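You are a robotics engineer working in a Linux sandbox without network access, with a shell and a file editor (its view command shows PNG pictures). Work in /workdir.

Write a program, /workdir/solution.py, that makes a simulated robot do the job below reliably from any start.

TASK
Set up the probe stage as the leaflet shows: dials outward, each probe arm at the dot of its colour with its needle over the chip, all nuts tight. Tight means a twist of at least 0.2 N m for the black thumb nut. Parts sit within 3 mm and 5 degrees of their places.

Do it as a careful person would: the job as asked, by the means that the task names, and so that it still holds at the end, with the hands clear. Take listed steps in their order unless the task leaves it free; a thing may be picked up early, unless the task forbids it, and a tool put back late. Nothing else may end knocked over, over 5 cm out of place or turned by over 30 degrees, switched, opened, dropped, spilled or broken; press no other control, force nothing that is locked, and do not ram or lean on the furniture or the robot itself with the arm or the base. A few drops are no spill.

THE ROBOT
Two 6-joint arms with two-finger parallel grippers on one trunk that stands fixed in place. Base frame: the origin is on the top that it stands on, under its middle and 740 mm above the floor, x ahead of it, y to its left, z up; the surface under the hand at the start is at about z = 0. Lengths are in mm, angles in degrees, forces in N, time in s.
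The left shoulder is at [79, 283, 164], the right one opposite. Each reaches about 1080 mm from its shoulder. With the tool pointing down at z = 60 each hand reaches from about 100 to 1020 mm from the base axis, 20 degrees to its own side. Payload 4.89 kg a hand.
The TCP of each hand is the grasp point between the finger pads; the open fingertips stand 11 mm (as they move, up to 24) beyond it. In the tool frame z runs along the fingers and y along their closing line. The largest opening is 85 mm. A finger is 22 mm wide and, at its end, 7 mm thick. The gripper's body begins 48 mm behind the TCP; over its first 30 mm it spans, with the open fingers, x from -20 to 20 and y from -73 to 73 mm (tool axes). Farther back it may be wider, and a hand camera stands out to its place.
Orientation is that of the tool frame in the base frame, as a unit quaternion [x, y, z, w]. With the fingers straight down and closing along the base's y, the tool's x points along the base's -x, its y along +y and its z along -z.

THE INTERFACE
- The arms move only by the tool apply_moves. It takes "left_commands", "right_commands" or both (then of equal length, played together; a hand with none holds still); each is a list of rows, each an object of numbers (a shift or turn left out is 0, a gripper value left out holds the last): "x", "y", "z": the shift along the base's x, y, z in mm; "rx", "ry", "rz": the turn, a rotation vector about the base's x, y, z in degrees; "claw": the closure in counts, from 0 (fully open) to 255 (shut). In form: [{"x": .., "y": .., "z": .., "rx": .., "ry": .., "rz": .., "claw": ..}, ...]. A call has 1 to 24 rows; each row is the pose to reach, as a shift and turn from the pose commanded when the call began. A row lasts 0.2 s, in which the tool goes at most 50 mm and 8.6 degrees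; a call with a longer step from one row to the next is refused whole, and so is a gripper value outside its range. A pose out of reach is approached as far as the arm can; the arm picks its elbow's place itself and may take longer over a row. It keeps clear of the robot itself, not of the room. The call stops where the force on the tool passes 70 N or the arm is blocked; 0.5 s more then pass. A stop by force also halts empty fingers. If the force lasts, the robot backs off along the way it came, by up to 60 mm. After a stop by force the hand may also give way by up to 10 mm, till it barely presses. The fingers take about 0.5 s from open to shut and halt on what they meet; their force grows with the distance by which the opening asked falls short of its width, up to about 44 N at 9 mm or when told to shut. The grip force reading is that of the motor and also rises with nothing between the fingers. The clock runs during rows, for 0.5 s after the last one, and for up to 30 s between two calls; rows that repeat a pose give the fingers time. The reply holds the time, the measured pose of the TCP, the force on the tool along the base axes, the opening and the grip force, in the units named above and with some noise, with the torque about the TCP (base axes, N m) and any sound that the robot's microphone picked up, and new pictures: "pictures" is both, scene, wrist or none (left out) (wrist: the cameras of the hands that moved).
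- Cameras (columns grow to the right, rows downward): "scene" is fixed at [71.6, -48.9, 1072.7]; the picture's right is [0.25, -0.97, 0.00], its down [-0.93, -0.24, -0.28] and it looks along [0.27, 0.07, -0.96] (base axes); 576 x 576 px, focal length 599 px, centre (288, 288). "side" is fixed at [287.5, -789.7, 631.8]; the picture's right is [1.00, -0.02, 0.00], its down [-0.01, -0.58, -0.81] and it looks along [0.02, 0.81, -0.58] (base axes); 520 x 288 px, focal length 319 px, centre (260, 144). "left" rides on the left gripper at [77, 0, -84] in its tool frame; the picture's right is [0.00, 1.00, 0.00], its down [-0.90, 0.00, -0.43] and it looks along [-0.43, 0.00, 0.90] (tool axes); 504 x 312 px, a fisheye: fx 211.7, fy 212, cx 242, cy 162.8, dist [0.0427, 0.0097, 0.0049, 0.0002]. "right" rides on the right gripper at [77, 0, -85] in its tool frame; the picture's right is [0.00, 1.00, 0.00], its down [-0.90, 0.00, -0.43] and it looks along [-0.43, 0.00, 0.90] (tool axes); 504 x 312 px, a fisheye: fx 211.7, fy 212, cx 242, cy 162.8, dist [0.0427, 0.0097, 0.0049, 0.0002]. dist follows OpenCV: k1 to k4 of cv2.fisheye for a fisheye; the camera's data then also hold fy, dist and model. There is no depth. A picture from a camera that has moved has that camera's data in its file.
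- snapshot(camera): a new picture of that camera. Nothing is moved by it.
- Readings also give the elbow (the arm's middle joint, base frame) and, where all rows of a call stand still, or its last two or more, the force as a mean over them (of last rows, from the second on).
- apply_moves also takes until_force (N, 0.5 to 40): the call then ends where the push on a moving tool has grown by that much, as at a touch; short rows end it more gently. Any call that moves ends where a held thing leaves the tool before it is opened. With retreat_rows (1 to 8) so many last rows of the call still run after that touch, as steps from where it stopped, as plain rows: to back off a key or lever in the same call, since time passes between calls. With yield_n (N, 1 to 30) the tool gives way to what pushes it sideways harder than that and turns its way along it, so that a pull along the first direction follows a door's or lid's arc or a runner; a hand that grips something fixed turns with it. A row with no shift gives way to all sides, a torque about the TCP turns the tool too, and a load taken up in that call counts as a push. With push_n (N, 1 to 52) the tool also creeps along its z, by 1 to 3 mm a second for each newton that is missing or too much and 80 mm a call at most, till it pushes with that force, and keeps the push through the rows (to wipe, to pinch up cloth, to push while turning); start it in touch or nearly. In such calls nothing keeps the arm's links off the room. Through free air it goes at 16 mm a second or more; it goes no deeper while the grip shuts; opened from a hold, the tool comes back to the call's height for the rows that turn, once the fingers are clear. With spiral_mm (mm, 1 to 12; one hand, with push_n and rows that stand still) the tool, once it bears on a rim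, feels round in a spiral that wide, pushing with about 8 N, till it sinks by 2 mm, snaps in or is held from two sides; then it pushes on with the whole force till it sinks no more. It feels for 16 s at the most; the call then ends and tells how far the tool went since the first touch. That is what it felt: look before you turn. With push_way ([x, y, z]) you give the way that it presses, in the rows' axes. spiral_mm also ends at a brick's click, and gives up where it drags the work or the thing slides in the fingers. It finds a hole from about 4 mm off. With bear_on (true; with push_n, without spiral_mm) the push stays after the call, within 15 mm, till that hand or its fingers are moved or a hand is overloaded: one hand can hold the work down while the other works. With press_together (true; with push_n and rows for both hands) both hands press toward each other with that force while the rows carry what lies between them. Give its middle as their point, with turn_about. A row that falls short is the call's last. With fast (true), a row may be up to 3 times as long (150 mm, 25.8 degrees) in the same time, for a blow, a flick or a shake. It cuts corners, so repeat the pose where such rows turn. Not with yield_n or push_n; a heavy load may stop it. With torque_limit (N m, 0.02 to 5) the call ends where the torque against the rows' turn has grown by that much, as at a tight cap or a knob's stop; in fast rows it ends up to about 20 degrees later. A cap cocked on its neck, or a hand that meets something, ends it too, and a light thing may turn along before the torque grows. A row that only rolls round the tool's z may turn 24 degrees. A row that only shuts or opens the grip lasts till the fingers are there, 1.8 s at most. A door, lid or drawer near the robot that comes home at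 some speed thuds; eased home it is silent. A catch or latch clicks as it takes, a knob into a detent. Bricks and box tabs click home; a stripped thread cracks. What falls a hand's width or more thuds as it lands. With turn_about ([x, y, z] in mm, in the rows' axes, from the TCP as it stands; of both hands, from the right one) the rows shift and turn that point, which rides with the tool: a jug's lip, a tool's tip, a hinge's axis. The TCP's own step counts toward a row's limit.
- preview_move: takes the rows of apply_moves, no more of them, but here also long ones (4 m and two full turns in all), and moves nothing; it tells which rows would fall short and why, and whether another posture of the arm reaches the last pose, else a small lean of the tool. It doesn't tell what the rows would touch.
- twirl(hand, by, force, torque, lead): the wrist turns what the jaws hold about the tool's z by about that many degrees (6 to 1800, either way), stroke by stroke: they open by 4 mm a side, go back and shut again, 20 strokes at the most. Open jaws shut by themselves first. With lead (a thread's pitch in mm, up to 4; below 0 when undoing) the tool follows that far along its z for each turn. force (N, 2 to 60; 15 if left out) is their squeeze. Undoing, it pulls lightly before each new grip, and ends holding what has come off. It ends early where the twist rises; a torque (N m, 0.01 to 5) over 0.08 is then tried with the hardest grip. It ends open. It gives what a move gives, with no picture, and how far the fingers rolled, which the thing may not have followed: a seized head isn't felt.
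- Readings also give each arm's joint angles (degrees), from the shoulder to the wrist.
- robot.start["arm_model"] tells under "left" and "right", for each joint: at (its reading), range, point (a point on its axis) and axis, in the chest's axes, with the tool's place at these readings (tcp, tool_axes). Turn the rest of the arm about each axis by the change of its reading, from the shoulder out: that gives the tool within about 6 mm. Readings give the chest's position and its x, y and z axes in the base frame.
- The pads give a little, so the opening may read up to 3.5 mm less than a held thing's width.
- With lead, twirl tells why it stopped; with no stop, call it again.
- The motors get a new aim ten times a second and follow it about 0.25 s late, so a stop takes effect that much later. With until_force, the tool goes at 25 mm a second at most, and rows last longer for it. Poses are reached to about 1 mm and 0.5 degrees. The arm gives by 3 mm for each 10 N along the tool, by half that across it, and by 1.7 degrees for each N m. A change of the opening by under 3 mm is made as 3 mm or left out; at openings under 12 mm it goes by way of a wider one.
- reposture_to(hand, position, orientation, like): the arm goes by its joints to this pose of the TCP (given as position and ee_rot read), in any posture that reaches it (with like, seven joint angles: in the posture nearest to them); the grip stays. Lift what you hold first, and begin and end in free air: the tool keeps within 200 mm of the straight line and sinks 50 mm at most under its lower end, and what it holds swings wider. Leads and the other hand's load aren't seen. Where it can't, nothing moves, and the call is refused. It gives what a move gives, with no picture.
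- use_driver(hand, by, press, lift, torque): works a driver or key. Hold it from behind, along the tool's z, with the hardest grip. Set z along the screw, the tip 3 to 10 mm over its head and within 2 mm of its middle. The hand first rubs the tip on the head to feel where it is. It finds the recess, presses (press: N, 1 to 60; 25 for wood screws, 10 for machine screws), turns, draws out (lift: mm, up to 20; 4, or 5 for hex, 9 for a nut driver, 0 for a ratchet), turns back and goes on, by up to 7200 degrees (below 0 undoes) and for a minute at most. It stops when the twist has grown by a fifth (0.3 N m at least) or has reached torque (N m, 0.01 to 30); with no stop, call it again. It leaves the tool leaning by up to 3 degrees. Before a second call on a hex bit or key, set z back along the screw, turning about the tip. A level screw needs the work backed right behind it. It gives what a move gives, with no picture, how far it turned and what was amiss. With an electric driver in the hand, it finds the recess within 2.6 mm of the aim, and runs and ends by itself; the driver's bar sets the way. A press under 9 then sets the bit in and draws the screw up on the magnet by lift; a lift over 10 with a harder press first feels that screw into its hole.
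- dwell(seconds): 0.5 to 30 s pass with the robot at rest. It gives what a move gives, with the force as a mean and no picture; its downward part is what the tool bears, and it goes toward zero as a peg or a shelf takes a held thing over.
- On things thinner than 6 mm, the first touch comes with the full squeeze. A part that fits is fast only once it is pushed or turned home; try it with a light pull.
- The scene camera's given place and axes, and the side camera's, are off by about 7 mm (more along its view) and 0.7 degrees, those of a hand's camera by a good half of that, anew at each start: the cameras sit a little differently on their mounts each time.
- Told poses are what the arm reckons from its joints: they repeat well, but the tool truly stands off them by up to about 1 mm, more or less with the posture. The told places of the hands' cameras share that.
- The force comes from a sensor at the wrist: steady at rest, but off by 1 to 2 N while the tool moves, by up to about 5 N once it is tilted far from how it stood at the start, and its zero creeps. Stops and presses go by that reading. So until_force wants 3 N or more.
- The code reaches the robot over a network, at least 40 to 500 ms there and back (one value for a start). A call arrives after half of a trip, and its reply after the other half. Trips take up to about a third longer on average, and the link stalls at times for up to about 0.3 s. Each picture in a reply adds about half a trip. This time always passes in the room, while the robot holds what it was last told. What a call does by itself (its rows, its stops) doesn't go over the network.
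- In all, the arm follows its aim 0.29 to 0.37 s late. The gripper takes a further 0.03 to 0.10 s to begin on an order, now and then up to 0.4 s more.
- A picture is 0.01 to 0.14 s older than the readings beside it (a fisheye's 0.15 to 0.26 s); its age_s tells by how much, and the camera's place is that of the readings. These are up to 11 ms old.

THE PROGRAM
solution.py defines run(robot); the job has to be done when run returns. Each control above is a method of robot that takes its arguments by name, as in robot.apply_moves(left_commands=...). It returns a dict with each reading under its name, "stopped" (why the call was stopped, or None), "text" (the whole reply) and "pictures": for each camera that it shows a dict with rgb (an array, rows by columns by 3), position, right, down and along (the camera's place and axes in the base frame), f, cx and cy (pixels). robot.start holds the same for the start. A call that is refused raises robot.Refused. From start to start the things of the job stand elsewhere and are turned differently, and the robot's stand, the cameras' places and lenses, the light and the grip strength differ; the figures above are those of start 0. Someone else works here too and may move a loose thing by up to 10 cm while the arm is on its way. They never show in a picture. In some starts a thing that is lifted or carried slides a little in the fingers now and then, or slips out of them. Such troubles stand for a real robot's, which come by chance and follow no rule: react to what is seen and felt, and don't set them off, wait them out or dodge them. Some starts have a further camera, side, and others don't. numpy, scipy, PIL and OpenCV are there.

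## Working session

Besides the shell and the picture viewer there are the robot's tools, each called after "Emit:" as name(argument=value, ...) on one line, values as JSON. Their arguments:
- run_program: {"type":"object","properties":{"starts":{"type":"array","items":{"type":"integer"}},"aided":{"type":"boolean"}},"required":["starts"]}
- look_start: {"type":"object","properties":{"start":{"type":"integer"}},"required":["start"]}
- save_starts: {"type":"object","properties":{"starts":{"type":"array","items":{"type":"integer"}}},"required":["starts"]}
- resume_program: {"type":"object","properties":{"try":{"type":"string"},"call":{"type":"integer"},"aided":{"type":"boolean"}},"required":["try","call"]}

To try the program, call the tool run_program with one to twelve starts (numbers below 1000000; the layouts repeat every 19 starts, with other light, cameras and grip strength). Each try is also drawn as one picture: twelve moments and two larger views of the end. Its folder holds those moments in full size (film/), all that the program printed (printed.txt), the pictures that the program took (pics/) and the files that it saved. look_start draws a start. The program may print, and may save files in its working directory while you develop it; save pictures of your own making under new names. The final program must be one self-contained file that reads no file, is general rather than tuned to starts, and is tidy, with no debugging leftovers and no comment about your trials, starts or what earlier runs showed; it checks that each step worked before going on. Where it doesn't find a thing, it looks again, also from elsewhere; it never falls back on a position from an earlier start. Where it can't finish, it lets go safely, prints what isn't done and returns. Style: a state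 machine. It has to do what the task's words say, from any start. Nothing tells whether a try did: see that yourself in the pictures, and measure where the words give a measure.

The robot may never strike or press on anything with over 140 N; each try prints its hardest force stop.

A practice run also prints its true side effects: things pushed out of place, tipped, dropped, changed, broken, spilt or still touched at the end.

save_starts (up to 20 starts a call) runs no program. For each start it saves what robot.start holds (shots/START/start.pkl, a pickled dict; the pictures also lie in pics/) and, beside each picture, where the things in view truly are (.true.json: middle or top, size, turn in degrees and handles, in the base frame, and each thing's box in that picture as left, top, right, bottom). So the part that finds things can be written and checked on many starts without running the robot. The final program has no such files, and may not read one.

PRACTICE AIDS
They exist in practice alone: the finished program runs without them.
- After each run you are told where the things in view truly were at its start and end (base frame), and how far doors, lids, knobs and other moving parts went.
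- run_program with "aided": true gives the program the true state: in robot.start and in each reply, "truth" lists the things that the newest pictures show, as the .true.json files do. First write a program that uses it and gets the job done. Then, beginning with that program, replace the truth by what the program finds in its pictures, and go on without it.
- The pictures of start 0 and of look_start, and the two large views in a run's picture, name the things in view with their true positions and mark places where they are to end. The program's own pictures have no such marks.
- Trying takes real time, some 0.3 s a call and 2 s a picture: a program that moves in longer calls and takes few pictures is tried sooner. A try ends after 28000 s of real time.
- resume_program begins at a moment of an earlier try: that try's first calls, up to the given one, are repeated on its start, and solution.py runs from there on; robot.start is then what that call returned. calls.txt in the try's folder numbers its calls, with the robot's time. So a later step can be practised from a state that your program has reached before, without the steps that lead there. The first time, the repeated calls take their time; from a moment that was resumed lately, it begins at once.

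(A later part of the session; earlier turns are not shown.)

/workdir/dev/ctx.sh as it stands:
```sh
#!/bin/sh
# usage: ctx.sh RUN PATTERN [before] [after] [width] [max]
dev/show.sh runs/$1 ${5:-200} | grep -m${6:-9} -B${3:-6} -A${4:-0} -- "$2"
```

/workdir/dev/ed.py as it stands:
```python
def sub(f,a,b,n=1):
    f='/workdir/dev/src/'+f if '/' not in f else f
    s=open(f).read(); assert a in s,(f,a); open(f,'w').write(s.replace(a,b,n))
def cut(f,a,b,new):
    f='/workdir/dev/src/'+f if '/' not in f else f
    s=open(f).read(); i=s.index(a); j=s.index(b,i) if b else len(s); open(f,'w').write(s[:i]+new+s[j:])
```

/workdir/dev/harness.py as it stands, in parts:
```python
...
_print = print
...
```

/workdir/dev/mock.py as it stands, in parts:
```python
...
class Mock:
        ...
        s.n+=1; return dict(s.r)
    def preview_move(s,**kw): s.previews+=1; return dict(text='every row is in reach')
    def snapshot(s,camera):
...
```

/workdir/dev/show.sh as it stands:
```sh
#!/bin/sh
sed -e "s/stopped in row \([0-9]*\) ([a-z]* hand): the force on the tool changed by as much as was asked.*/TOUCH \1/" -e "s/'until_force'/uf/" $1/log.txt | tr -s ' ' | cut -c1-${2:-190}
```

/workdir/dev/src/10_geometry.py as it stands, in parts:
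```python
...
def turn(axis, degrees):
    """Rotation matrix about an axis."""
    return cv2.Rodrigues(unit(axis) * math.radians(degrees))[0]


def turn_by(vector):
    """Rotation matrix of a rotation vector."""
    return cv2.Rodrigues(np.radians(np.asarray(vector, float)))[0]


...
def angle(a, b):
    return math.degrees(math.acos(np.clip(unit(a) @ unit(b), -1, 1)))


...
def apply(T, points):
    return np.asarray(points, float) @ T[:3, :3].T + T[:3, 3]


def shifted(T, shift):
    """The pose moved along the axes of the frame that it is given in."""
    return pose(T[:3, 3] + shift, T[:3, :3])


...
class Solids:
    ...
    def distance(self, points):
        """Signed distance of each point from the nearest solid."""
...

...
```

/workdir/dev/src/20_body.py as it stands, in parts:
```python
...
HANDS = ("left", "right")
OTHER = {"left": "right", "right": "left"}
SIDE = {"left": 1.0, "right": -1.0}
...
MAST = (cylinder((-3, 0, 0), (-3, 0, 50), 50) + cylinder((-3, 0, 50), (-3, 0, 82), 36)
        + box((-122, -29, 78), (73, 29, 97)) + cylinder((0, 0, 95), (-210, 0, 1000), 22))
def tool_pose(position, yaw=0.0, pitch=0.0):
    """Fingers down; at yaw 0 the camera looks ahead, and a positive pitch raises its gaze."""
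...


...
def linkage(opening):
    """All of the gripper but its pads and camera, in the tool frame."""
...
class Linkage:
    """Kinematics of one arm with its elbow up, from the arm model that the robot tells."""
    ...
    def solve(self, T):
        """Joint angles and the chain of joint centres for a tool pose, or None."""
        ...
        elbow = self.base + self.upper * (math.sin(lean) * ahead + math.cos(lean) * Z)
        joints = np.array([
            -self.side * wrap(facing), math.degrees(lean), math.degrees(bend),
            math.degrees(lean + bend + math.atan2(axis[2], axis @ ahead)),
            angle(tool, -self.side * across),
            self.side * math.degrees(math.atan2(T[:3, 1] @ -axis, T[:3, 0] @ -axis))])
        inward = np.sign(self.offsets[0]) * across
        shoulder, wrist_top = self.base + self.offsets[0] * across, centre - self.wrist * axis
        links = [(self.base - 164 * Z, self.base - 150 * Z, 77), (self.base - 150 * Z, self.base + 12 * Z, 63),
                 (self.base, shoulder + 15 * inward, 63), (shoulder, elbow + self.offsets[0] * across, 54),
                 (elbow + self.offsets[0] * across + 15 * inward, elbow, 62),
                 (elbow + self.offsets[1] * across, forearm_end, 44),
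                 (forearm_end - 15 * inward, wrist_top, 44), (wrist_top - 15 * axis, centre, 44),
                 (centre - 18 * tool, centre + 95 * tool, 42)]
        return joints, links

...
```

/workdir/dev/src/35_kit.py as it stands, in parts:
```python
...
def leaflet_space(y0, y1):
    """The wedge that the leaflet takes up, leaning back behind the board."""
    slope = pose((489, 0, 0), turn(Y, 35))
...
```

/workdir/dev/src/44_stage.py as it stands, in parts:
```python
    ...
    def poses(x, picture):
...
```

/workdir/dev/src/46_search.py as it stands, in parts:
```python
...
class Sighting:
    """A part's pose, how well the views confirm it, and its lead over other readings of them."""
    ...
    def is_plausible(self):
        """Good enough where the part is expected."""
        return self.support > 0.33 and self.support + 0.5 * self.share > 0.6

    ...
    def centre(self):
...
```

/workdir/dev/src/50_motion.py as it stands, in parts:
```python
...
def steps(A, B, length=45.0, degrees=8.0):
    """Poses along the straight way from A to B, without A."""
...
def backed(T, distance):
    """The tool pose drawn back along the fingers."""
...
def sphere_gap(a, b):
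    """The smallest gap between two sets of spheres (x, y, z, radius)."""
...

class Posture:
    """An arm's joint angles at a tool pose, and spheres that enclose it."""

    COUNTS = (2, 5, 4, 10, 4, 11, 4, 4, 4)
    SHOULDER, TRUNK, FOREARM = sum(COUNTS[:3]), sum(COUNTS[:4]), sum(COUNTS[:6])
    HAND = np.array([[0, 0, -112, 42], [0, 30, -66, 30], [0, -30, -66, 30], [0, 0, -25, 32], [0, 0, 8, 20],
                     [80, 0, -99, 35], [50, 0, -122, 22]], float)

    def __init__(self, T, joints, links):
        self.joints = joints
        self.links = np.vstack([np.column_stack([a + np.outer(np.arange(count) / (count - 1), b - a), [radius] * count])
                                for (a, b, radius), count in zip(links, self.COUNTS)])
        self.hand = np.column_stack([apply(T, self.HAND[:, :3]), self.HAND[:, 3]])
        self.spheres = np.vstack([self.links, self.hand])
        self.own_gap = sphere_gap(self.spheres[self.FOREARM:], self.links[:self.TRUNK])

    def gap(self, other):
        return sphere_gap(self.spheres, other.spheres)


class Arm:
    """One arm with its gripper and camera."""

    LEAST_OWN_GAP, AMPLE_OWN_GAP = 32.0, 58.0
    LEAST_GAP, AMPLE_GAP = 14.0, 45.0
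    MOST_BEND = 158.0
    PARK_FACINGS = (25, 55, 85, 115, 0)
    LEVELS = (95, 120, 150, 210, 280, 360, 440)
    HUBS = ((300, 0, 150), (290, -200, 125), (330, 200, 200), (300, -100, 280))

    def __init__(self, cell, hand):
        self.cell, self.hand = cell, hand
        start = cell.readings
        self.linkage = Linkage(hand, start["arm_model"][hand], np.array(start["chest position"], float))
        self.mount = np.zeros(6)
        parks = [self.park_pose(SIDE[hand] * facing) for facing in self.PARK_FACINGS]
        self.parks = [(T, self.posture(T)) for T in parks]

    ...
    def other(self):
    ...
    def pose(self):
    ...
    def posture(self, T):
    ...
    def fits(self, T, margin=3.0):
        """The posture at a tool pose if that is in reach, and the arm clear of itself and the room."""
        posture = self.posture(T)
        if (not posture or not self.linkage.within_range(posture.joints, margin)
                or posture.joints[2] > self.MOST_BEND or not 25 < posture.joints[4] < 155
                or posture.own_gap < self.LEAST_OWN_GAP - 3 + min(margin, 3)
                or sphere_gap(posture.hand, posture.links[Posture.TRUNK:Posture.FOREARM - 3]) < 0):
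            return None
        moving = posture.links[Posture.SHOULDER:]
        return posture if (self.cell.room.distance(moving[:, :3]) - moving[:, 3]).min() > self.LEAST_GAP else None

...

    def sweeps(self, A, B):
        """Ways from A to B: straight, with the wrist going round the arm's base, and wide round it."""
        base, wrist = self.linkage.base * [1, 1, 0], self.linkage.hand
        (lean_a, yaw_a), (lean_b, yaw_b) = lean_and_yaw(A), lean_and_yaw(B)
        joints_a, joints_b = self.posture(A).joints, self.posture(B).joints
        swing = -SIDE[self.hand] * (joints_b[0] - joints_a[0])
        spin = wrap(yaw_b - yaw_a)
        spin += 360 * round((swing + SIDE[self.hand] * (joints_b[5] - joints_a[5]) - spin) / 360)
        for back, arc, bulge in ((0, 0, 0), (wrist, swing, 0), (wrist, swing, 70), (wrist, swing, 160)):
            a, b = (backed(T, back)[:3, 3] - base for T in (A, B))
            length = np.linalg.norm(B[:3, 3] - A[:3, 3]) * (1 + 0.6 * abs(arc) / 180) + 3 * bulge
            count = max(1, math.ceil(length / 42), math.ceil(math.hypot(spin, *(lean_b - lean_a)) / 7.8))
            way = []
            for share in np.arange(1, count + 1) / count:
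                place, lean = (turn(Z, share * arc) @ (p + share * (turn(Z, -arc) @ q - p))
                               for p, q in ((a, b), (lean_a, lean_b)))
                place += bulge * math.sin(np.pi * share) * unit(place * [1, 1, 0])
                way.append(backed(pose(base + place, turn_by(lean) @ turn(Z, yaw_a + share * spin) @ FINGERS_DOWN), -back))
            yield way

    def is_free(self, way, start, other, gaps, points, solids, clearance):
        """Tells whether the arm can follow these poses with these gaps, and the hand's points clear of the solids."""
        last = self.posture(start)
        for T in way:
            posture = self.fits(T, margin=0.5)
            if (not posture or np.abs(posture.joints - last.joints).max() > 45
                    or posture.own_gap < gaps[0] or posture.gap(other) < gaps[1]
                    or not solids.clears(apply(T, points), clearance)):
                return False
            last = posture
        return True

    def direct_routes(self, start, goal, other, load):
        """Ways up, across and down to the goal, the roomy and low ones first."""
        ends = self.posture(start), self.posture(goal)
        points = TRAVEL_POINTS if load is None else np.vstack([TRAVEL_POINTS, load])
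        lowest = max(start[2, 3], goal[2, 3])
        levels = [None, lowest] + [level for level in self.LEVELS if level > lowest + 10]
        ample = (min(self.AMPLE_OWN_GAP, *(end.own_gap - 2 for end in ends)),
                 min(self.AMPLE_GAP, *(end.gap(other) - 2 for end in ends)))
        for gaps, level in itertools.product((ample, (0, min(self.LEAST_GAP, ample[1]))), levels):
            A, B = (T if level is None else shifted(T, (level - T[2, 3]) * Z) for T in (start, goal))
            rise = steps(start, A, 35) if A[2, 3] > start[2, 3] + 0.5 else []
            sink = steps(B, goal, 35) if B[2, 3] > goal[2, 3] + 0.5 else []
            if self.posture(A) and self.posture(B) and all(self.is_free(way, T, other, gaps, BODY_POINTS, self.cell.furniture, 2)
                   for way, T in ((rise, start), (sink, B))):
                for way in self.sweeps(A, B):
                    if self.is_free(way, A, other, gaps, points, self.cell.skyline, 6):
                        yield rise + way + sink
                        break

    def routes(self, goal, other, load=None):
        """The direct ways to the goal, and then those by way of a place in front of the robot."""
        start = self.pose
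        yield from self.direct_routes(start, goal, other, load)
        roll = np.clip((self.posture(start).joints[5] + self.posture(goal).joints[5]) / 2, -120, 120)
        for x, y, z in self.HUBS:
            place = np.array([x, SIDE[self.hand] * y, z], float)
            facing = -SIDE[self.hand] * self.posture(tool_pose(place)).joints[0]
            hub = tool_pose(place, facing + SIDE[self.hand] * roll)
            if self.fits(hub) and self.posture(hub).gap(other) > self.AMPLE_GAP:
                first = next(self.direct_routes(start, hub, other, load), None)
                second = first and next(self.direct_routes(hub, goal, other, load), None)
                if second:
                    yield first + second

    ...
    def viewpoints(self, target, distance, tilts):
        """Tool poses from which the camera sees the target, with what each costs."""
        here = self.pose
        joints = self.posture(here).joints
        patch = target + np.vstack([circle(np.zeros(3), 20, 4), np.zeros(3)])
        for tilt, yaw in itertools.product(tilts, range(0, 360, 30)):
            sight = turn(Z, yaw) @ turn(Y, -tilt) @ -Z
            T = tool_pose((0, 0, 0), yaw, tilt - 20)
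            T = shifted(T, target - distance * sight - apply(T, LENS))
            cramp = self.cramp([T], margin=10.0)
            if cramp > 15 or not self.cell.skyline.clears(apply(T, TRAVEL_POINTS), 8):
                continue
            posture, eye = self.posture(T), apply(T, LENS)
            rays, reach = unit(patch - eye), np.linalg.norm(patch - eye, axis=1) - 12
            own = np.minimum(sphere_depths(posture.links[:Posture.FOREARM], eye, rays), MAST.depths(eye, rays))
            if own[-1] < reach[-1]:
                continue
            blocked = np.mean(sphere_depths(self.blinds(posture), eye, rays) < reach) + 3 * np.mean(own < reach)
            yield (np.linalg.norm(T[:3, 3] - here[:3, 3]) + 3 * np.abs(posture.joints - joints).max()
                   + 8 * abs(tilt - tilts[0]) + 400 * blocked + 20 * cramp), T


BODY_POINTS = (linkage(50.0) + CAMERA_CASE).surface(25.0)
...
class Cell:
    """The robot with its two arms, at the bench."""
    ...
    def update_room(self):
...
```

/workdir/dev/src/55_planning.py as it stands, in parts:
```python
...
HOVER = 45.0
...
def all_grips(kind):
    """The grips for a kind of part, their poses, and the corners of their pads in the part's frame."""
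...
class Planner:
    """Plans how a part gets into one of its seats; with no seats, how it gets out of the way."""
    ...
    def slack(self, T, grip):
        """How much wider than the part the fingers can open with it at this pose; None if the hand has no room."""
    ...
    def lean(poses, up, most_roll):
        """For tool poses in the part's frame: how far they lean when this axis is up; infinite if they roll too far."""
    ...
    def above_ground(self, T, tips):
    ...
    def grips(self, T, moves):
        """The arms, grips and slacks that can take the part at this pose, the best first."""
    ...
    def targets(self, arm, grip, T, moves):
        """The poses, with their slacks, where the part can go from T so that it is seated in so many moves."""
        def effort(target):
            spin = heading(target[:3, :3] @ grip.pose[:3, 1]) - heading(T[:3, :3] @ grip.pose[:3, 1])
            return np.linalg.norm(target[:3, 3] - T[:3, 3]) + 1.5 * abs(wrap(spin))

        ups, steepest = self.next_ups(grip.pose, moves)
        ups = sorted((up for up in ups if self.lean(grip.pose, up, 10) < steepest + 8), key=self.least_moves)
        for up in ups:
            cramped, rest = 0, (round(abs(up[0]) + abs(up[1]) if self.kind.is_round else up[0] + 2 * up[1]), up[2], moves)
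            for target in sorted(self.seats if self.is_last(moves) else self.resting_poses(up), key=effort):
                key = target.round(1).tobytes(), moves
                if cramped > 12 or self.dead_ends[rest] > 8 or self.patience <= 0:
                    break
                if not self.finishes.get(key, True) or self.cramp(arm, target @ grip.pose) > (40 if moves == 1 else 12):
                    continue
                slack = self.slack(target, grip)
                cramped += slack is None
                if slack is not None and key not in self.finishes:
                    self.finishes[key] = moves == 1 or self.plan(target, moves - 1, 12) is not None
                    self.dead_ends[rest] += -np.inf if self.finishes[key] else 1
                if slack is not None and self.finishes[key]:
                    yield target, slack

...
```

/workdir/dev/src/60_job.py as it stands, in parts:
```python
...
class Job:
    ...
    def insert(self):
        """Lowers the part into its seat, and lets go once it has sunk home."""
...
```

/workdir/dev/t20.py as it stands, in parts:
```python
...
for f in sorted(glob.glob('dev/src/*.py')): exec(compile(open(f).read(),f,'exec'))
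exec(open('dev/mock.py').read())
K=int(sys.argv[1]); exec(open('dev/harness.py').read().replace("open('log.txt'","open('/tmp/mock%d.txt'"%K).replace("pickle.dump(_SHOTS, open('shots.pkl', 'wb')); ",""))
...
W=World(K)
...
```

```bash
cd /workdir; dev/ctx.sh 011_start2 '!! grasp: stopped' 11 12 170 1; echo; dev/ctx.sh 011_start9 '!! carry' 7 9 170 1 | grep -v preview
```

```text
 846.6 apply l 8 {uf: 4} [438.4 258.2 33.1] F [-1.8 -1. 1.3] o 12.0 TOUCH 8
 846.6 lowered: off [-0.4 0.5 -2.3] yaw 0.3 target [421.7 228.8 8. ]
 847.9 apply l 1 {} [438.4 258.2 33.1] F [-1.8 -0.9 0.7] o 25.6 
 849.7 INSPECT green probe arm #134
 858.0 seen in [134, 135] [421.6 230.3 7.5] yaw -119.0 tilt 0.0 sup 0.73 share 0.62 lead 55 | err [-1.3 -1.1 -2. ] yaw -119/-120 tilt 0/1
 858.0 GRASP green probe arm #136
 858.0 plan 1 left lean 0/0 yaw 61 tip [-2. 0. 5.5] cost 4 slack 14
 862.5 hover #136 shift [ 0.5 0.3 -0.1] yaw -1.0 sup 0.80 share 0.56 | err [-0.4 -1. -2. ] yaw -120/-120 tilt 0/1
 867.3 apply l 10 {uf: 6} [423.7 232.3 37.6] F [-1.1 -0.9 0.3] o 26.4 
 868.5 apply l 1 {} [423.7 232.3 37.6] F [-1.2 -0.9 0.5] o 12.0 
 870.1 apply l 4 {} [424.2 232.3 72.9] F [-0.9 -1.1 -0.6] o 0.0 stopped in row 4 (left hand): the held thing left the tool; the commanded pose is now the measured one 
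 870.1 !! grasp: stopped in row 4 (left hand): the held thing left the tool; the commanded pose is now the measured one
 870.1 RECOVER green probe arm #137
 871.4 apply l 1 {} [424.2 232.3 72.8] F [-0.7 -1.2 -0.5] o 25.9 
 871.4 SEARCH green probe arm #137
 877.6 missing {}
 877.6 INSPECT green probe arm #139
 887.8 seen in [139, 140] [421.8 230.2 7.9] yaw -119.0 tilt 0.0 sup 0.64 share 0.52 lead 33 | err [-1.1 -1.2 -1.6] yaw -119/-119 tilt 0/1
 887.8 GRASP green probe arm #141
 887.8 plan 1 left lean 0/0 yaw 61 tip [-2. 0. 5.5] cost 4 slack 14
 892.6 hover #141 shift [ 0.3 0.6 -0. ] yaw -0.3 sup 0.81 share 0.55 | err [-0.7 -0.6 -1.6] yaw -119/-119 tilt 0/1
 897.3 apply l 10 {uf: 6} [423.1 232.2 37.8] F [-0.8 -1.4 0.8] o 25.9 
 898.5 apply l 1 {} [423.2 232.1 38. ] F [-0.6 -1.2 0.9] o 12.0 
 900.2 CARRY green probe arm #142

 121.4 plan 1 left lean 0/0 yaw -10 tip [0. 0. 6.5] cost 0 slack 14
 127.0 hover #26 shift [-0. 0.2 0.2] yaw 0.0 sup 0.67 share 0.85 | err [-0.2 0.2 0. ] yaw -70/-114 tilt 0/0
 131.2 apply l 10 {uf: 6} [429.3 313.3 34.5] F [-0.1 -0.4 0.2] o 67.2 
 132.9 apply l 1 {} [429.2 313.2 34.6] F [ 0.1 -0.7 0.4] o 53.2 
 134.5 CARRY chuck #27
 134.5 in hand #27 fit 0 shift [ 0.6 0.3 -0.2] turn [ 0. 0.2 -0. ] sup 0.65 | err [-0.8 0.4 -0. ] yaw -70/-113 tilt 1/0
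 136.6 apply l 14 {} [391.1 232.7 120.7] F [ 0.2 -0.3 0.1] o 0.0 stopped in row 5 (left hand): the held thing left the tool; the commanded pose is now the measured one 
 136.6 !! carry: stopped in row 5 (left hand): the held thing left the tool; the commanded pose is now the measured one
 136.6 RECOVER the chuck #28
 138.0 apply l 1 {} [391.1 232.8 120.5] F [ 0.1 0.3 -0.1] o 67.2 
 138.0 SEARCH the chuck #28
 144.0 missing {}
 144.0 INSPECT chuck #30
 150.3 seen in [30, 31] [426.4 306.9 8.3] yaw 35.7 tilt 0.0 sup 0.65 share 0.93 lead 124 | err [-0.6 -0.1 0.3] yaw 36/-109 tilt 0/0
 150.3 GRASP chuck #32
 150.3 plan 1 left lean 0/0 yaw -24 tip [0. 0. 6.5] cost 0 slack 14
 153.6 hover #32 shift [0.2 0.2 0.1] yaw -0.0 sup 0.69 share 0.85 | err [-0.4 0.1 0.4] yaw 36/-109 tilt 0/0
```

```bash
cd /workdir; dev/show.sh runs/011_start0 170 | grep -v preview | grep -B16 -A14 '!! grasp: the fingers'; echo;  dev/show.sh runs/011_start0 170 | grep -v preview | grep -B6 -A10 '!! carry'
```

```text
 565.5 apply l 13 {uf: 7} [316.2 57.5 95.9] F [ 0.1 -0.5 0.3] o 12.0 
 569.0 apply l 12 {uf: 7} [315.4 57.3 85.9] F [0.2 0. 1.1] o 12.0 TOUCH 12
 569.0 lowered: off [-0.4 0.1 0. ] yaw 0.1 target [316.7 59.5 55.9]
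 570.3 apply l 1 {} [315.4 57.3 85.8] F [-0.1 -0.3 0.5] o 26.4 
 572.3 CHECK the red probe arm at the red dot #87
 577.1 seen in [86, 87] [316.6 59.5 55.3] yaw 57.3 tilt 0.0 sup 0.52 share 0.48 lead 49 | err [-0. 0.8 -1.1] yaw 57/58 tilt 0/0
 577.1 stage [273.6 -9.8 -0.4] d [0.1 0.5 0. ] sup 0.75
 577.1 misfit [ 0.7 -0.2 0.6]
 577.1 INSPECT blue probe arm #88
 590.8 seen in [88, 89] [106.6 189.3 -0.1] yaw 63.7 tilt 1.9 sup 0.82 share 0.65 lead 99 | err [ 0.8 0.2 -0.8] yaw 64/64 tilt 2/1
 590.8 GRASP blue probe arm #90
 590.8 plan 1 right lean 2/0 yaw 64 tip [-2. 0. 5.5] cost 4 slack 14
 612.4 hover #90 shift [-1.7 -0.8 -0.1] yaw -0.2 sup 0.70 share 0.72 | err [-1. -0.5 -0.8] yaw 64/64 tilt 2/1
 617.2 apply r 10 {uf: 6} [104.3 187.6 29.5] F [-0.6 0. 1.9] o 26.4 
 618.6 apply r 1 {} [104.2 187.6 29.4] F [-0.7 0.2 1.5] o 0.0 
 620.0 apply r 1 {} [104.2 187.6 29.4] F [-0.5 -0.3 1.9] o 26.0 
 620.0 !! grasp: the fingers did not close on the blue probe arm as they should
 620.0 RECOVER blue probe arm #91
 622.5 apply r 4 {uf: 15} [105.4 188.4 69.5] F [-0.6 0.2 0.4] o 26.0 
 622.5 INSPECT blue probe arm #91
 633.8 seen in [91, 92, 93] nothing
 633.8 !! inspect: the blue probe arm is no longer there
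 633.8 RECOVER blue probe arm #94
 633.8 SEARCH blue probe arm #94
 643.0 missing {}
 643.0 INSPECT blue probe arm #96
 655.2 seen in [96, 97] [ 43. 242.3 0.9] yaw 88.8 tilt 1.8 sup 0.71 share 0.71 lead 106 | err [-1.6 -0.5 0.2] yaw 89/89 tilt 2/1
 655.2 GRASP blue probe arm #98
 655.2 plan 1 right lean 2/0 yaw 89 tip [-2. 0. 5.5] cost 4 slack 14
 660.6 hover #98 shift [ 0.3 -0.5 -0.1] yaw -0.2 sup 0.77 share 0.66 | err [-1.4 -1. 0.1] yaw 89/89 tilt 2/1
 665.5 apply r 10 {uf: 6} [ 43.3 240.9 30.9] F [-1. 0.1 1. ] o 26.4 

1362.2 hover #148 shift [ 1.9 0.9 -0. ] yaw 0.0 sup 0.82 share 0.98 | err [0.6 0.1 0.4] yaw 115/-162 tilt 0/0
1367.1 apply l 10 {uf: 6} [ 89.5 -243.8 28.2] F [-0.6 -0.2 0. ] o 39.6 
1368.4 apply l 1 {} [ 89.5 -243.8 28.3] F [-0.6 -0.2 0.2] o 25.2 
1370.2 CARRY thumb nut #149
1370.2 in hand #149 fit 0 shift [-0.2 0.7 0.2] turn [-0. 0.2 0. ] sup 0.76 | err [ 1.1 -0.2 0.7] yaw 115/-163 tilt 0/0
1373.3 apply l 11 {} [ 145.2 -178. 150.5] F [-0.5 -0.4 -0.3] o 0.0 stopped in row 6 (left hand): the held thing left the tool; the commanded pose is now the measured one 
1373.3 !! carry: stopped in row 6 (left hand): the held thing left the tool; the commanded pose is now the measured one
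1373.3 RECOVER the thumb nut at the green dot #150
1374.7 apply l 1 {} [ 145. -177.7 150.5] F [-0.7 -0.5 -0.2] o 40.0 
1374.7 SEARCH the thumb nut at the green dot #150
1381.2 missing {}
1381.2 INSPECT thumb nut #152
1415.4 seen in [152, 153] [ 84.1 -332.2 0.4] yaw -25.4 tilt 0.0 sup 0.68 share 0.93 lead 97 | err [ 1.1 -0.2 0.4] yaw -25/179 tilt 0/0
1415.4 GRASP thumb nut #154
1415.4 !! grasp: there is no way to take the thumb nut
1415.4 RECOVER thumb nut #154
1415.4 INSPECT thumb nut #154
```

```bash
cd /workdir; python3 - <<'EOF'
import sys; sys.path.insert(0,'dev')
from ed import *
cut('20_body.py','        links = [(self.base - 164','        return joints, links','''        links = [(self.base - 164 * Z, self.base - 122 * Z, 77), (self.base - 101 * Z, self.base + 19 * Z, 57),
                 (self.base + 38 * inward, shoulder, 60), (shoulder, elbow + self.offsets[0] * across, 58),
                 (elbow + self.offsets[0] * across + 15 * inward, elbow, 62),
                 (elbow + self.offsets[1] * across, forearm_end, 46),
                 (forearm_end - 15 * inward, wrist_top, 54), (wrist_top - 15 * axis, centre, 49),
                 (centre - 18 * tool, centre + 95 * tool, 44)]
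''')
f='50_motion.py'
cut(f,'class Posture:','    def __init__(self, cell, hand):','''class Posture:
    """An arm's joint angles at a tool pose, and spheres for the room that the robot keeps round it."""

    COUNTS = (3, 5, 5, 13, 4, 11, 4, 4, 4)
    SHOULDER, TRUNK, FOREARM = sum(COUNTS[:3]), sum(COUNTS[:4]), sum(COUNTS[:6])
    HAND = np.array([[0, 24, 10, 34], [0, -24, 10, 34], [0, 40, -32, 39], [0, -40, -32, 39], [1, 45, -73, 47],
                     [1, -45, -73, 47], [-20, 0, -99, 61], [80, 0, -102, 39]], float)
    POST = np.linspace((14, -2, 33, 20), (-70, -5, 246, 20), 8)

    def __init__(self, T, joints, links):
        self.joints = joints
        self.links = np.vstack([np.column_stack([a + np.outer(np.arange(count) / (count - 1), b - a), [radius] * count])
                                for (a, b, radius), count in zip(links, self.COUNTS)])
        self.hand = np.column_stack([apply(T, self.HAND[:, :3]), self.HAND[:, 3]])
        self.spheres = np.vstack([self.links, self.hand])
        self.own_gap = sphere_gap(self.spheres[self.FOREARM:], np.vstack([self.links[:self.TRUNK], self.POST]))

    def gap(self, other):
        """How much more room than it needs the arm has from itself and from the other arm."""
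        return min(self.own_gap, sphere_gap(self.spheres, other.spheres))


class Arm:
    """One arm with its gripper and camera."""

    LEAST_GAP, FAIR_GAP, AMPLE_GAP = -3.0, 8.0, 28.0
    MOST_BEND = 158.0
    PARK_FACINGS = (25, 55, 85, 115, 140, 165, 0)
    LEVELS = (95, 120, 150, 210, 280, 360, 440)
    HUBS = ((300, 0, 150), (290, -200, 125), (330, 200, 200), (300, -100, 280))

''')
cut(f,'                or posture.own_gap < self.LEAST_OWN_GAP','    def sweeps(','''                or posture.own_gap < self.LEAST_GAP - 3 + min(margin, 3)
                or sphere_gap(posture.hand, posture.links[Posture.TRUNK:Posture.FOREARM - 3]) < 0):
            return None
        moving = posture.links[Posture.SHOULDER:]
        return posture if (self.cell.room.distance(moving[:, :3]) - moving[:, 3]).min() > 10 else None

    def cramp(self, poses, margin=3.0):
        """A cost for the arm's lack of room at these poses; infinite where it cannot take them."""
        postures = [self.fits(T, margin) for T in poses]
        if not all(postures):
            return np.inf
        gap = max(min(p.gap(parked) for p in postures) for _, parked in self.other.parks)
        return np.inf if gap < self.LEAST_GAP else max(self.AMPLE_GAP - gap, 0) / 2 + 4 * max(self.FAIR_GAP - gap, 0)

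''')
sub(f,'def is_free(self, way, start, other, gaps, points','def is_free(self, way, start, other, gap, points')
sub(f,'with these gaps, and','with this gap, and')
sub(f,'''                    or posture.own_gap < gaps[0] or posture.gap(other) < gaps[1]
                    or not solids''','''                    or posture.gap(other) < gap or not solids''')
cut(f,'        ample = (min(self.AMPLE_OWN_GAP','    def routes(','''        tightest = min(end.gap(other) for end in ends) - 2
        gaps = sorted({min(self.AMPLE_GAP, tightest), min(self.FAIR_GAP, tightest), self.LEAST_GAP - 2}, reverse=True)
        for gap, level in itertools.product(gaps, levels):
            A, B = (T if level is None else shifted(T, (level - T[2, 3]) * Z) for T in (start, goal))
            rise = steps(start, A, 35) if A[2, 3] > start[2, 3] + 0.5 else []
            sink = steps(B, goal, 35) if B[2, 3] > goal[2, 3] + 0.5 else []
            if self.posture(A) and self.posture(B) and all(
                    self.is_free(way, T, other, gap, BODY_POINTS, self.cell.furniture, 2) for way, T in ((rise, start), (sink, B))):
                for way in self.sweeps(A, B):
                    if self.is_free(way, A, other, gap, points, self.cell.skyline, 6):
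                        yield rise + way + sink
                        break

''')
sub(f,'if cramp > 15 or not','if cramp > 6 or not')
sub(f,'+ 400 * blocked + 20 * cramp)','+ 400 * blocked + 40 * cramp)')
sub('55_planning.py','> (40 if moves == 1 else 12):','> (40 if moves == 1 else 6):')
f='46_search.py'
sub(f,'return self.support > 0.33 and self.support + 0.5 * self.share > 0.6','return self.support > 0.33 and self.support + 0.5 * max(self.share, 0.1) > 0.6')
# mock: previews by the fitted checker
sub('dev/mock.py',"""    def preview_move(s,**kw): s.previews+=1; return dict(text='every row is in reach')""","""    STRICT=3.0
    def preview_move(s,**kw):
        s.previews+=1; s.r['clock']+=.4; h='left' if 'left_commands' in kw else 'right'
        lk={k:Linkage(k,s.start['arm_model'][k],np.array([0,0,164.])) for k in HANDS}
        tool=lambda k:pose(s.r[k+'_position'],Rotation.from_quat(s.r[k+'_ee_rot']).as_matrix())
        T=tool(OTHER[h]); oth=Posture(T,*lk[OTHER[h]].solve(T)); T0=tool(h); need=s.STRICT+max(s.r[h+'_opening']-40,0)*.17
        need=min(need,Posture(T0,*lk[h].solve(T0)).gap(oth)-.5)
        for i,r in enumerate(kw[h+'_commands']):
            T=pose(T0[:3,3]+[r[a] for a in 'xyz'],turn_by([r[a] for a in('rx','ry','rz')])@T0[:3,:3]); q=lk[h].solve(T)
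            if not q or Posture(T,*q).gap(oth)<need: return dict(text='would fall short: row %d of %d gap %.0f'%(i+1,len(kw[h+'_commands']),Posture(T,*q).gap(oth) if q else -99))
        return dict(text='every row is in reach')""")
EOF
cat > dev/all20.sh <<'EOF'
#!/bin/sh
cd /workdir; for k in ${@:-0 1 2 3 4 5 6 7 8 9 10 11 12 13 14 15 16 17 18}; do echo $k; done | OMP_NUM_THREADS=1 OPENBLAS_NUM_THREADS=1 xargs -P2 -I{} sh -c 'timeout 200 python3 dev/t20.py {} > /tmp/o{}.txt 2>&1; echo "{}: $(grep -v "^The probe\|calls" /tmp/o{}.txt | sort | uniq -c | tr -s " " | cut -c1-90 | tr "\n" ";") previews refused $(grep -c refused /tmp/mock{}.txt)"'
EOF
chmod +x dev/all20.sh; timeout 570 dev/all20.sh
```

```text
1:  2 grasp: no free way for the left hand; 1 sim 906 s, real 15 s, 157 pictures; previews refused 18
0:  1 sim 868 s, real 16 s, 153 pictures; previews refused 4
2:  1 Not done: the positioner at the red dot, the red probe arm at the red dot, the yellow p; 12 grasp: no free way for the left hand; 1 sim 572 s, real 12 s, 82 pictures; previews refused 99
3:  1 sim 773 s, real 12 s, 143 pictures; previews refused 2
4:  1 sim 800 s, real 13 s, 143 pictures; previews refused 4
5:  4 grasp: no free way for the left hand; 1 grasp: no free way for the right hand; 1 sim 912 s, real 21 s, 163 pictures; previews refused 42
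6:  1 Not done: the blue probe arm at the blue dot, the thumb nut at the red dot, the thumb n; 6 grasp: no free way for the left hand; 5 grasp: no free way for the right hand; 1 grasp: there is no way to take the blue probe arm; 1 sim 689 s, real 18 s, 111 pictures; previews refused 85
7:  1 Not done: the thumb nut at the blue dot; 12 grasp: there is no way to take the thumb nut; 1 sim 721 s, real 14 s, 134 pictures; previews refused 0
8:  3 grasp: no free way for the left hand; 1 grasp: no free way for the right hand; 1 sim 1012 s, real 18 s, 176 pictures; previews refused 34
9:  7 grasp: no free way for the left hand; 1 grasp: no free way for the right hand; 1 sim 1095 s, real 24 s, 169 pictures; previews refused 66
10:  1 sim 914 s, real 15 s, 163 pictures; previews refused 2
12:  1 sim 883 s, real 15 s, 158 pictures; previews refused 6
11:  7 grasp: no free way for the right hand; 1 sim 1032 s, real 27 s, 178 pictures; previews refused 55
13:  1 sim 785 s, real 13 s, 143 pictures; previews refused 2
14:  1 sim 814 s, real 14 s, 143 pictures; previews refused 14
15:  1 Not done: the yellow probe arm at the yellow dot, the thumb nut at the red dot, the thu; 2 grasp: no free way for the right hand; 12 grasp: there is no way to take the yellow probe arm; 1 sim 621 s, real 13 s, 115 pictures; previews refused 17
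17:  1 sim 755 s, real 13 s, 143 pictures; previews refused 2
16:  1 Not done: the yellow probe arm at the yellow dot, the thumb nut at the red dot, the thu; 8 grasp: no free way for the left hand; 2 grasp: no free way for the right hand; 2 grasp: there is no way to take the yellow probe arm; 1 sim 798 s, real 19 s, 110 pictures; previews refused 82
18:  3 grasp: no free way for the right hand; 1 sim 881 s, real 19 s, 154 pictures; previews refused 24
```

```bash
cd /workdir; cat > dev/hard.py <<'EOF'
# exec'd inside t20 (after W is built): best gaps for the parts near bases
import sys
cell=Cell(W); b=cell.bench; b.stage=b.board=W.stage; b.loose=[Sighting(p.kind,p.pose) for p in W.parts]
y=[t for t in W.truth if 'leaflet' in t['name']][0]['centre'][1]; b.leaflet=leaflet_space(y-240,y+240); cell.update_room()
rich={}
for a in cell.arms.values():
    rich[a.hand]=[]
    for f in range(-90,171,15):
        for r,z in ((370,370),(260,640),(560,300)):
            f2=SIDE[a.hand]*min(f,165); T=tool_pose(a.linkage.base*[1,1,0]+turn(Z,f2)@[r,a.linkage.offsets[2],z],f2); p=a.posture(T)
            if p and p.own_gap>10 and (MAST.distance(p.spheres[Posture.SHOULDER:,:3])-p.spheres[Posture.SHOULDER:,3]).min()>20: rich[a.hand].append(((f,r),p))
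for part in b.loose:
    d=[np.linalg.norm((part.centre-a.linkage.base)[:2]) for a in cell.arms.values()]
    if min(d)>160: continue
    pl=Planner(cell,part,[],[]); grips,poses,tips=all_grips(part.kind); T=part.pose
    leans=pl.lean(poses,T[2,:3],pl.MOST_ROLL); u=np.flatnonzero(leans<pl.STEEPEST); u=u[pl.above_ground(T,tips[u])]; res=[]
    for i in u:
        tool=T@poses[i]; P=[tool,backed(tool,HOVER),shifted(tool,35*Z)]
        for a in cell.arms.values():
            ps=[a.fits(t) for t in P]
            if not all(ps): continue
            g0=max(min(p.gap(q) for p in ps) for _,q in a.other.parks); own=min(p.own_gap for p in ps)
            res.append((g0,own,i,a,ps))
    out=[]
    for near in (True,False):
        rs=[r for r in res if (np.linalg.norm((part.centre-r[3].linkage.base)[:2])<200)==near]; rs.sort(key=lambda r:-r[0]); ok=[]
        for r in rs[:150]:
            if pl.slack(T,grips[r[2]]) is not None: ok.append(r)
            if len(ok)>=12: break
        if not ok: out.append('-'); continue
        r=ok[0]; s='%s gap %.0f lean %.0f'%('own' if near else 'far',r[0],leans[r[2]])
        if not near:
            g,k,l=max((min(p.gap(q) for p in r[4]),k,leans[r[2]]) for r in ok for k,q in rich[r[3].other.hand]); s+=' rich %.0f %s lean %.0f'%(g,k,l)
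        out.append(s)
    _print(K,part.kind.name[:10],part.centre.round(),'d %.0f tilt %.0f'%(min(d),angle(T[:3,2],Z)),'|',' | '.join(out))
sys.exit()
EOF
for k in $(seq 0 18); do echo $k; done | OMP_NUM_THREADS=1 xargs -P2 -I{} timeout 250 python3 dev/t20.py {} "exec(open('dev/hard.py').read())" | sort -n
```

```text
0 positioner [190. 353.  25.] d 146 tilt 0 | own gap 33 lean 60 | far gap 33 lean 45 rich 33 (165, 560) lean 45
0 thumb nut [ 64. 287.   8.] d 133 tilt 0 | own gap 29 lean 30 | far gap 31 lean 15 rich 31 (165, 560) lean 15
1 thumb nut [ 167. -331.   16.] d 139 tilt 0 | own gap 35 lean 30 | far gap 36 lean 15 rich 36 (165, 560) lean 15
3 positioner [ 142. -320.   17.] d 129 tilt 0 | own gap 40 lean 45 | far gap 40 lean 45 rich 40 (165, 560) lean 45
3 thumb nut [ 193. -361.   16.] d 146 tilt 0 | own gap 40 lean 30 | far gap 42 lean 15 rich 42 (165, 560) lean 15
4 yellow pro [ 130. -282.    7.] d 155 tilt 1 | own gap 64 lean 46 | far gap 64 lean 46 rich 64 (165, 560) lean 46
5 positioner [ 28. 270.  17.] d 153 tilt 0 | own gap 36 lean 60 | far gap 36 lean 45 rich 36 (165, 560) lean 45
5 thumb nut [  79. -305.    8.] d 117 tilt 0 | own gap 12 lean 30 | far gap 14 lean 15 rich 14 (165, 560) lean 15
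6 blue probe [145. 362.  15.] d 103 tilt 90 | own gap 4 lean 45 | far gap 4 lean 45 rich 4 (165, 560) lean 45
6 positioner [148. 295.  22.] d 153 tilt 13 | own gap 68 lean 40 | far gap 68 lean 40 rich 68 (165, 560) lean 40
6 thumb nut [184. 460.  16.] d 130 tilt 0 | own gap 27 lean 30 | far gap 22 lean 15 rich 22 (15, 370) lean 15
7 thumb nut [ 156. -471.   14.] d 109 tilt 38 | - | far gap -12 lean 22 rich -12 (30, 370) lean 22
8 positioner [ 192. -415.   14.] d 131 tilt 90 | own gap 49 lean 45 | far gap 44 lean 30 rich 44 (0, 260) lean 30
8 thumb nut [ 198. -346.   16.] d 157 tilt 0 | own gap 51 lean 30 | far gap 53 lean 15 rich 53 (165, 560) lean 15
8 thumb nut [157. 327.  14.] d 134 tilt 53 | - | far gap 16 lean 26 rich 16 (165, 560) lean 26
8 yellow pro [ 135. -285.    9.] d 155 tilt 6 | own gap 29 lean 54 | far gap 33 lean 39 rich 33 (165, 560) lean 39
9 thumb nut [ 166. -374.   16.] d 116 tilt 0 | own gap 12 lean 45 | far gap 14 lean 15 rich 14 (165, 560) lean 15
9 thumb nut [157. 331.  14.] d 132 tilt 44 | own gap 2 lean 33 | far gap 21 lean 28 rich 21 (165, 560) lean 28
10 thumb nut [180. 377.  14.] d 127 tilt 48 | own gap 4 lean 30 | far gap 8 lean 27 rich 8 (165, 560) lean 27
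11 thumb nut [120. 324.   8.] d 113 tilt 0 | own gap 8 lean 30 | far gap 10 lean 15 rich 10 (165, 560) lean 15
12 thumb nut [ 168. -362.   16.] d 123 tilt 0 | own gap 19 lean 30 | far gap 21 lean 15 rich 21 (165, 560) lean 15
12 thumb nut [155. 341.  14.] d 124 tilt 14 | own gap 22 lean 53 | far gap 24 lean 25 rich 24 (165, 560) lean 25
15 thumb nut [ 167. -479.   16.] d 122 tilt 0 | own gap 14 lean 30 | far gap 2 lean 15 rich 2 (30, 370) lean 15
15 yellow pro [ 125. -326.    7.] d 114 tilt 1 | - | far gap -27 lean 31 rich -27 (165, 560) lean 31
16 thumb nut [ 178. -373.   16.] d 127 tilt 0 | own gap 24 lean 45 | far gap 26 lean 15 rich 26 (165, 560) lean 15
16 yellow pro [  94. -306.    7.] d 118 tilt 1 | own gap 4 lean 59 | far gap 4 lean 44 rich 4 (165, 560) lean 44
17 thumb nut [ 179. -380.   16.] d 126 tilt 0 | own gap 21 lean 30 | far gap 23 lean 15 rich 23 (165, 560) lean 15
18 thumb nut [104. 320.   8.] d 109 tilt 0 | own gap 6 lean 45 | far gap 8 lean 15 rich 8 (165, 560) lean 15
```

```bash
cd /workdir; ls; ls dev dev/src; wc -l dev/src/*.py; cat dev/build.sh; ls runs
```

```text
dev
log.txt
pics
runs
shots
solution.py
start0
v
dev:
all20.sh
build.sh
cal0.py
cam0.py
collect.py
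corr1.npy
corr1b.npy
ctx.sh
data.py
e1.py
e2.py
e3.py
e4.py
e5.py
ed.py
geo.py
hard.py
harness.py
layouts.py
mock.py
mont.py
pc_fit.py
pc_load.py
probe_check.py
shots.py
show.sh
src
stop_early.py
t1.py
t10.py
t11.py
t12.py
t13.py
t14.py
t15.py
t16.py
t17.py
t18.py
t2.py
t20.py
t3.py
t4.py
t5.py
t6.py
t7.py
t8.py
t9.py
why.py
x.sh
xlib.py

dev/src:
00_head.py
10_geometry.py
20_body.py
30_model.py
35_kit.py
40_picture.py
44_stage.py
46_search.py
48_bench.py
50_motion.py
55_planning.py
60_job.py
    14 dev/src/00_head.py
   212 dev/src/10_geometry.py
   115 dev/src/20_body.py
   106 dev/src/30_model.py
   135 dev/src/35_kit.py
   156 dev/src/40_picture.py
    61 dev/src/44_stage.py
   317 dev/src/46_search.py
   102 dev/src/48_bench.py
   338 dev/src/50_motion.py
   209 dev/src/55_planning.py
   562 dev/src/60_job.py
  2327 total
#!/bin/sh
# usage: build.sh [harness [extra]]
cd /workdir; cat dev/src/*.py > solution.py
for f in "$@"; do cat dev/$f.py >> solution.py; done
python3 -c "exec(open('solution.py').read())" && wc -l solution.py
002_start0
003_start1
004_start1
005_start1
006_start1
007_start6
007_start7
007_start8
008_start0
008_start10
008_start12
008_start18
008_start2
008_start3
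008_start5
008_start9
009_start0
009_start1
009_start2
010_start0
010_start1
010_start2
011_start0
011_start2
011_start3
011_start4
011_start6
011_start7
011_start8
011_start9
012_start0
012_start1
012_start2
012_start3
012_start4
013_start3
```

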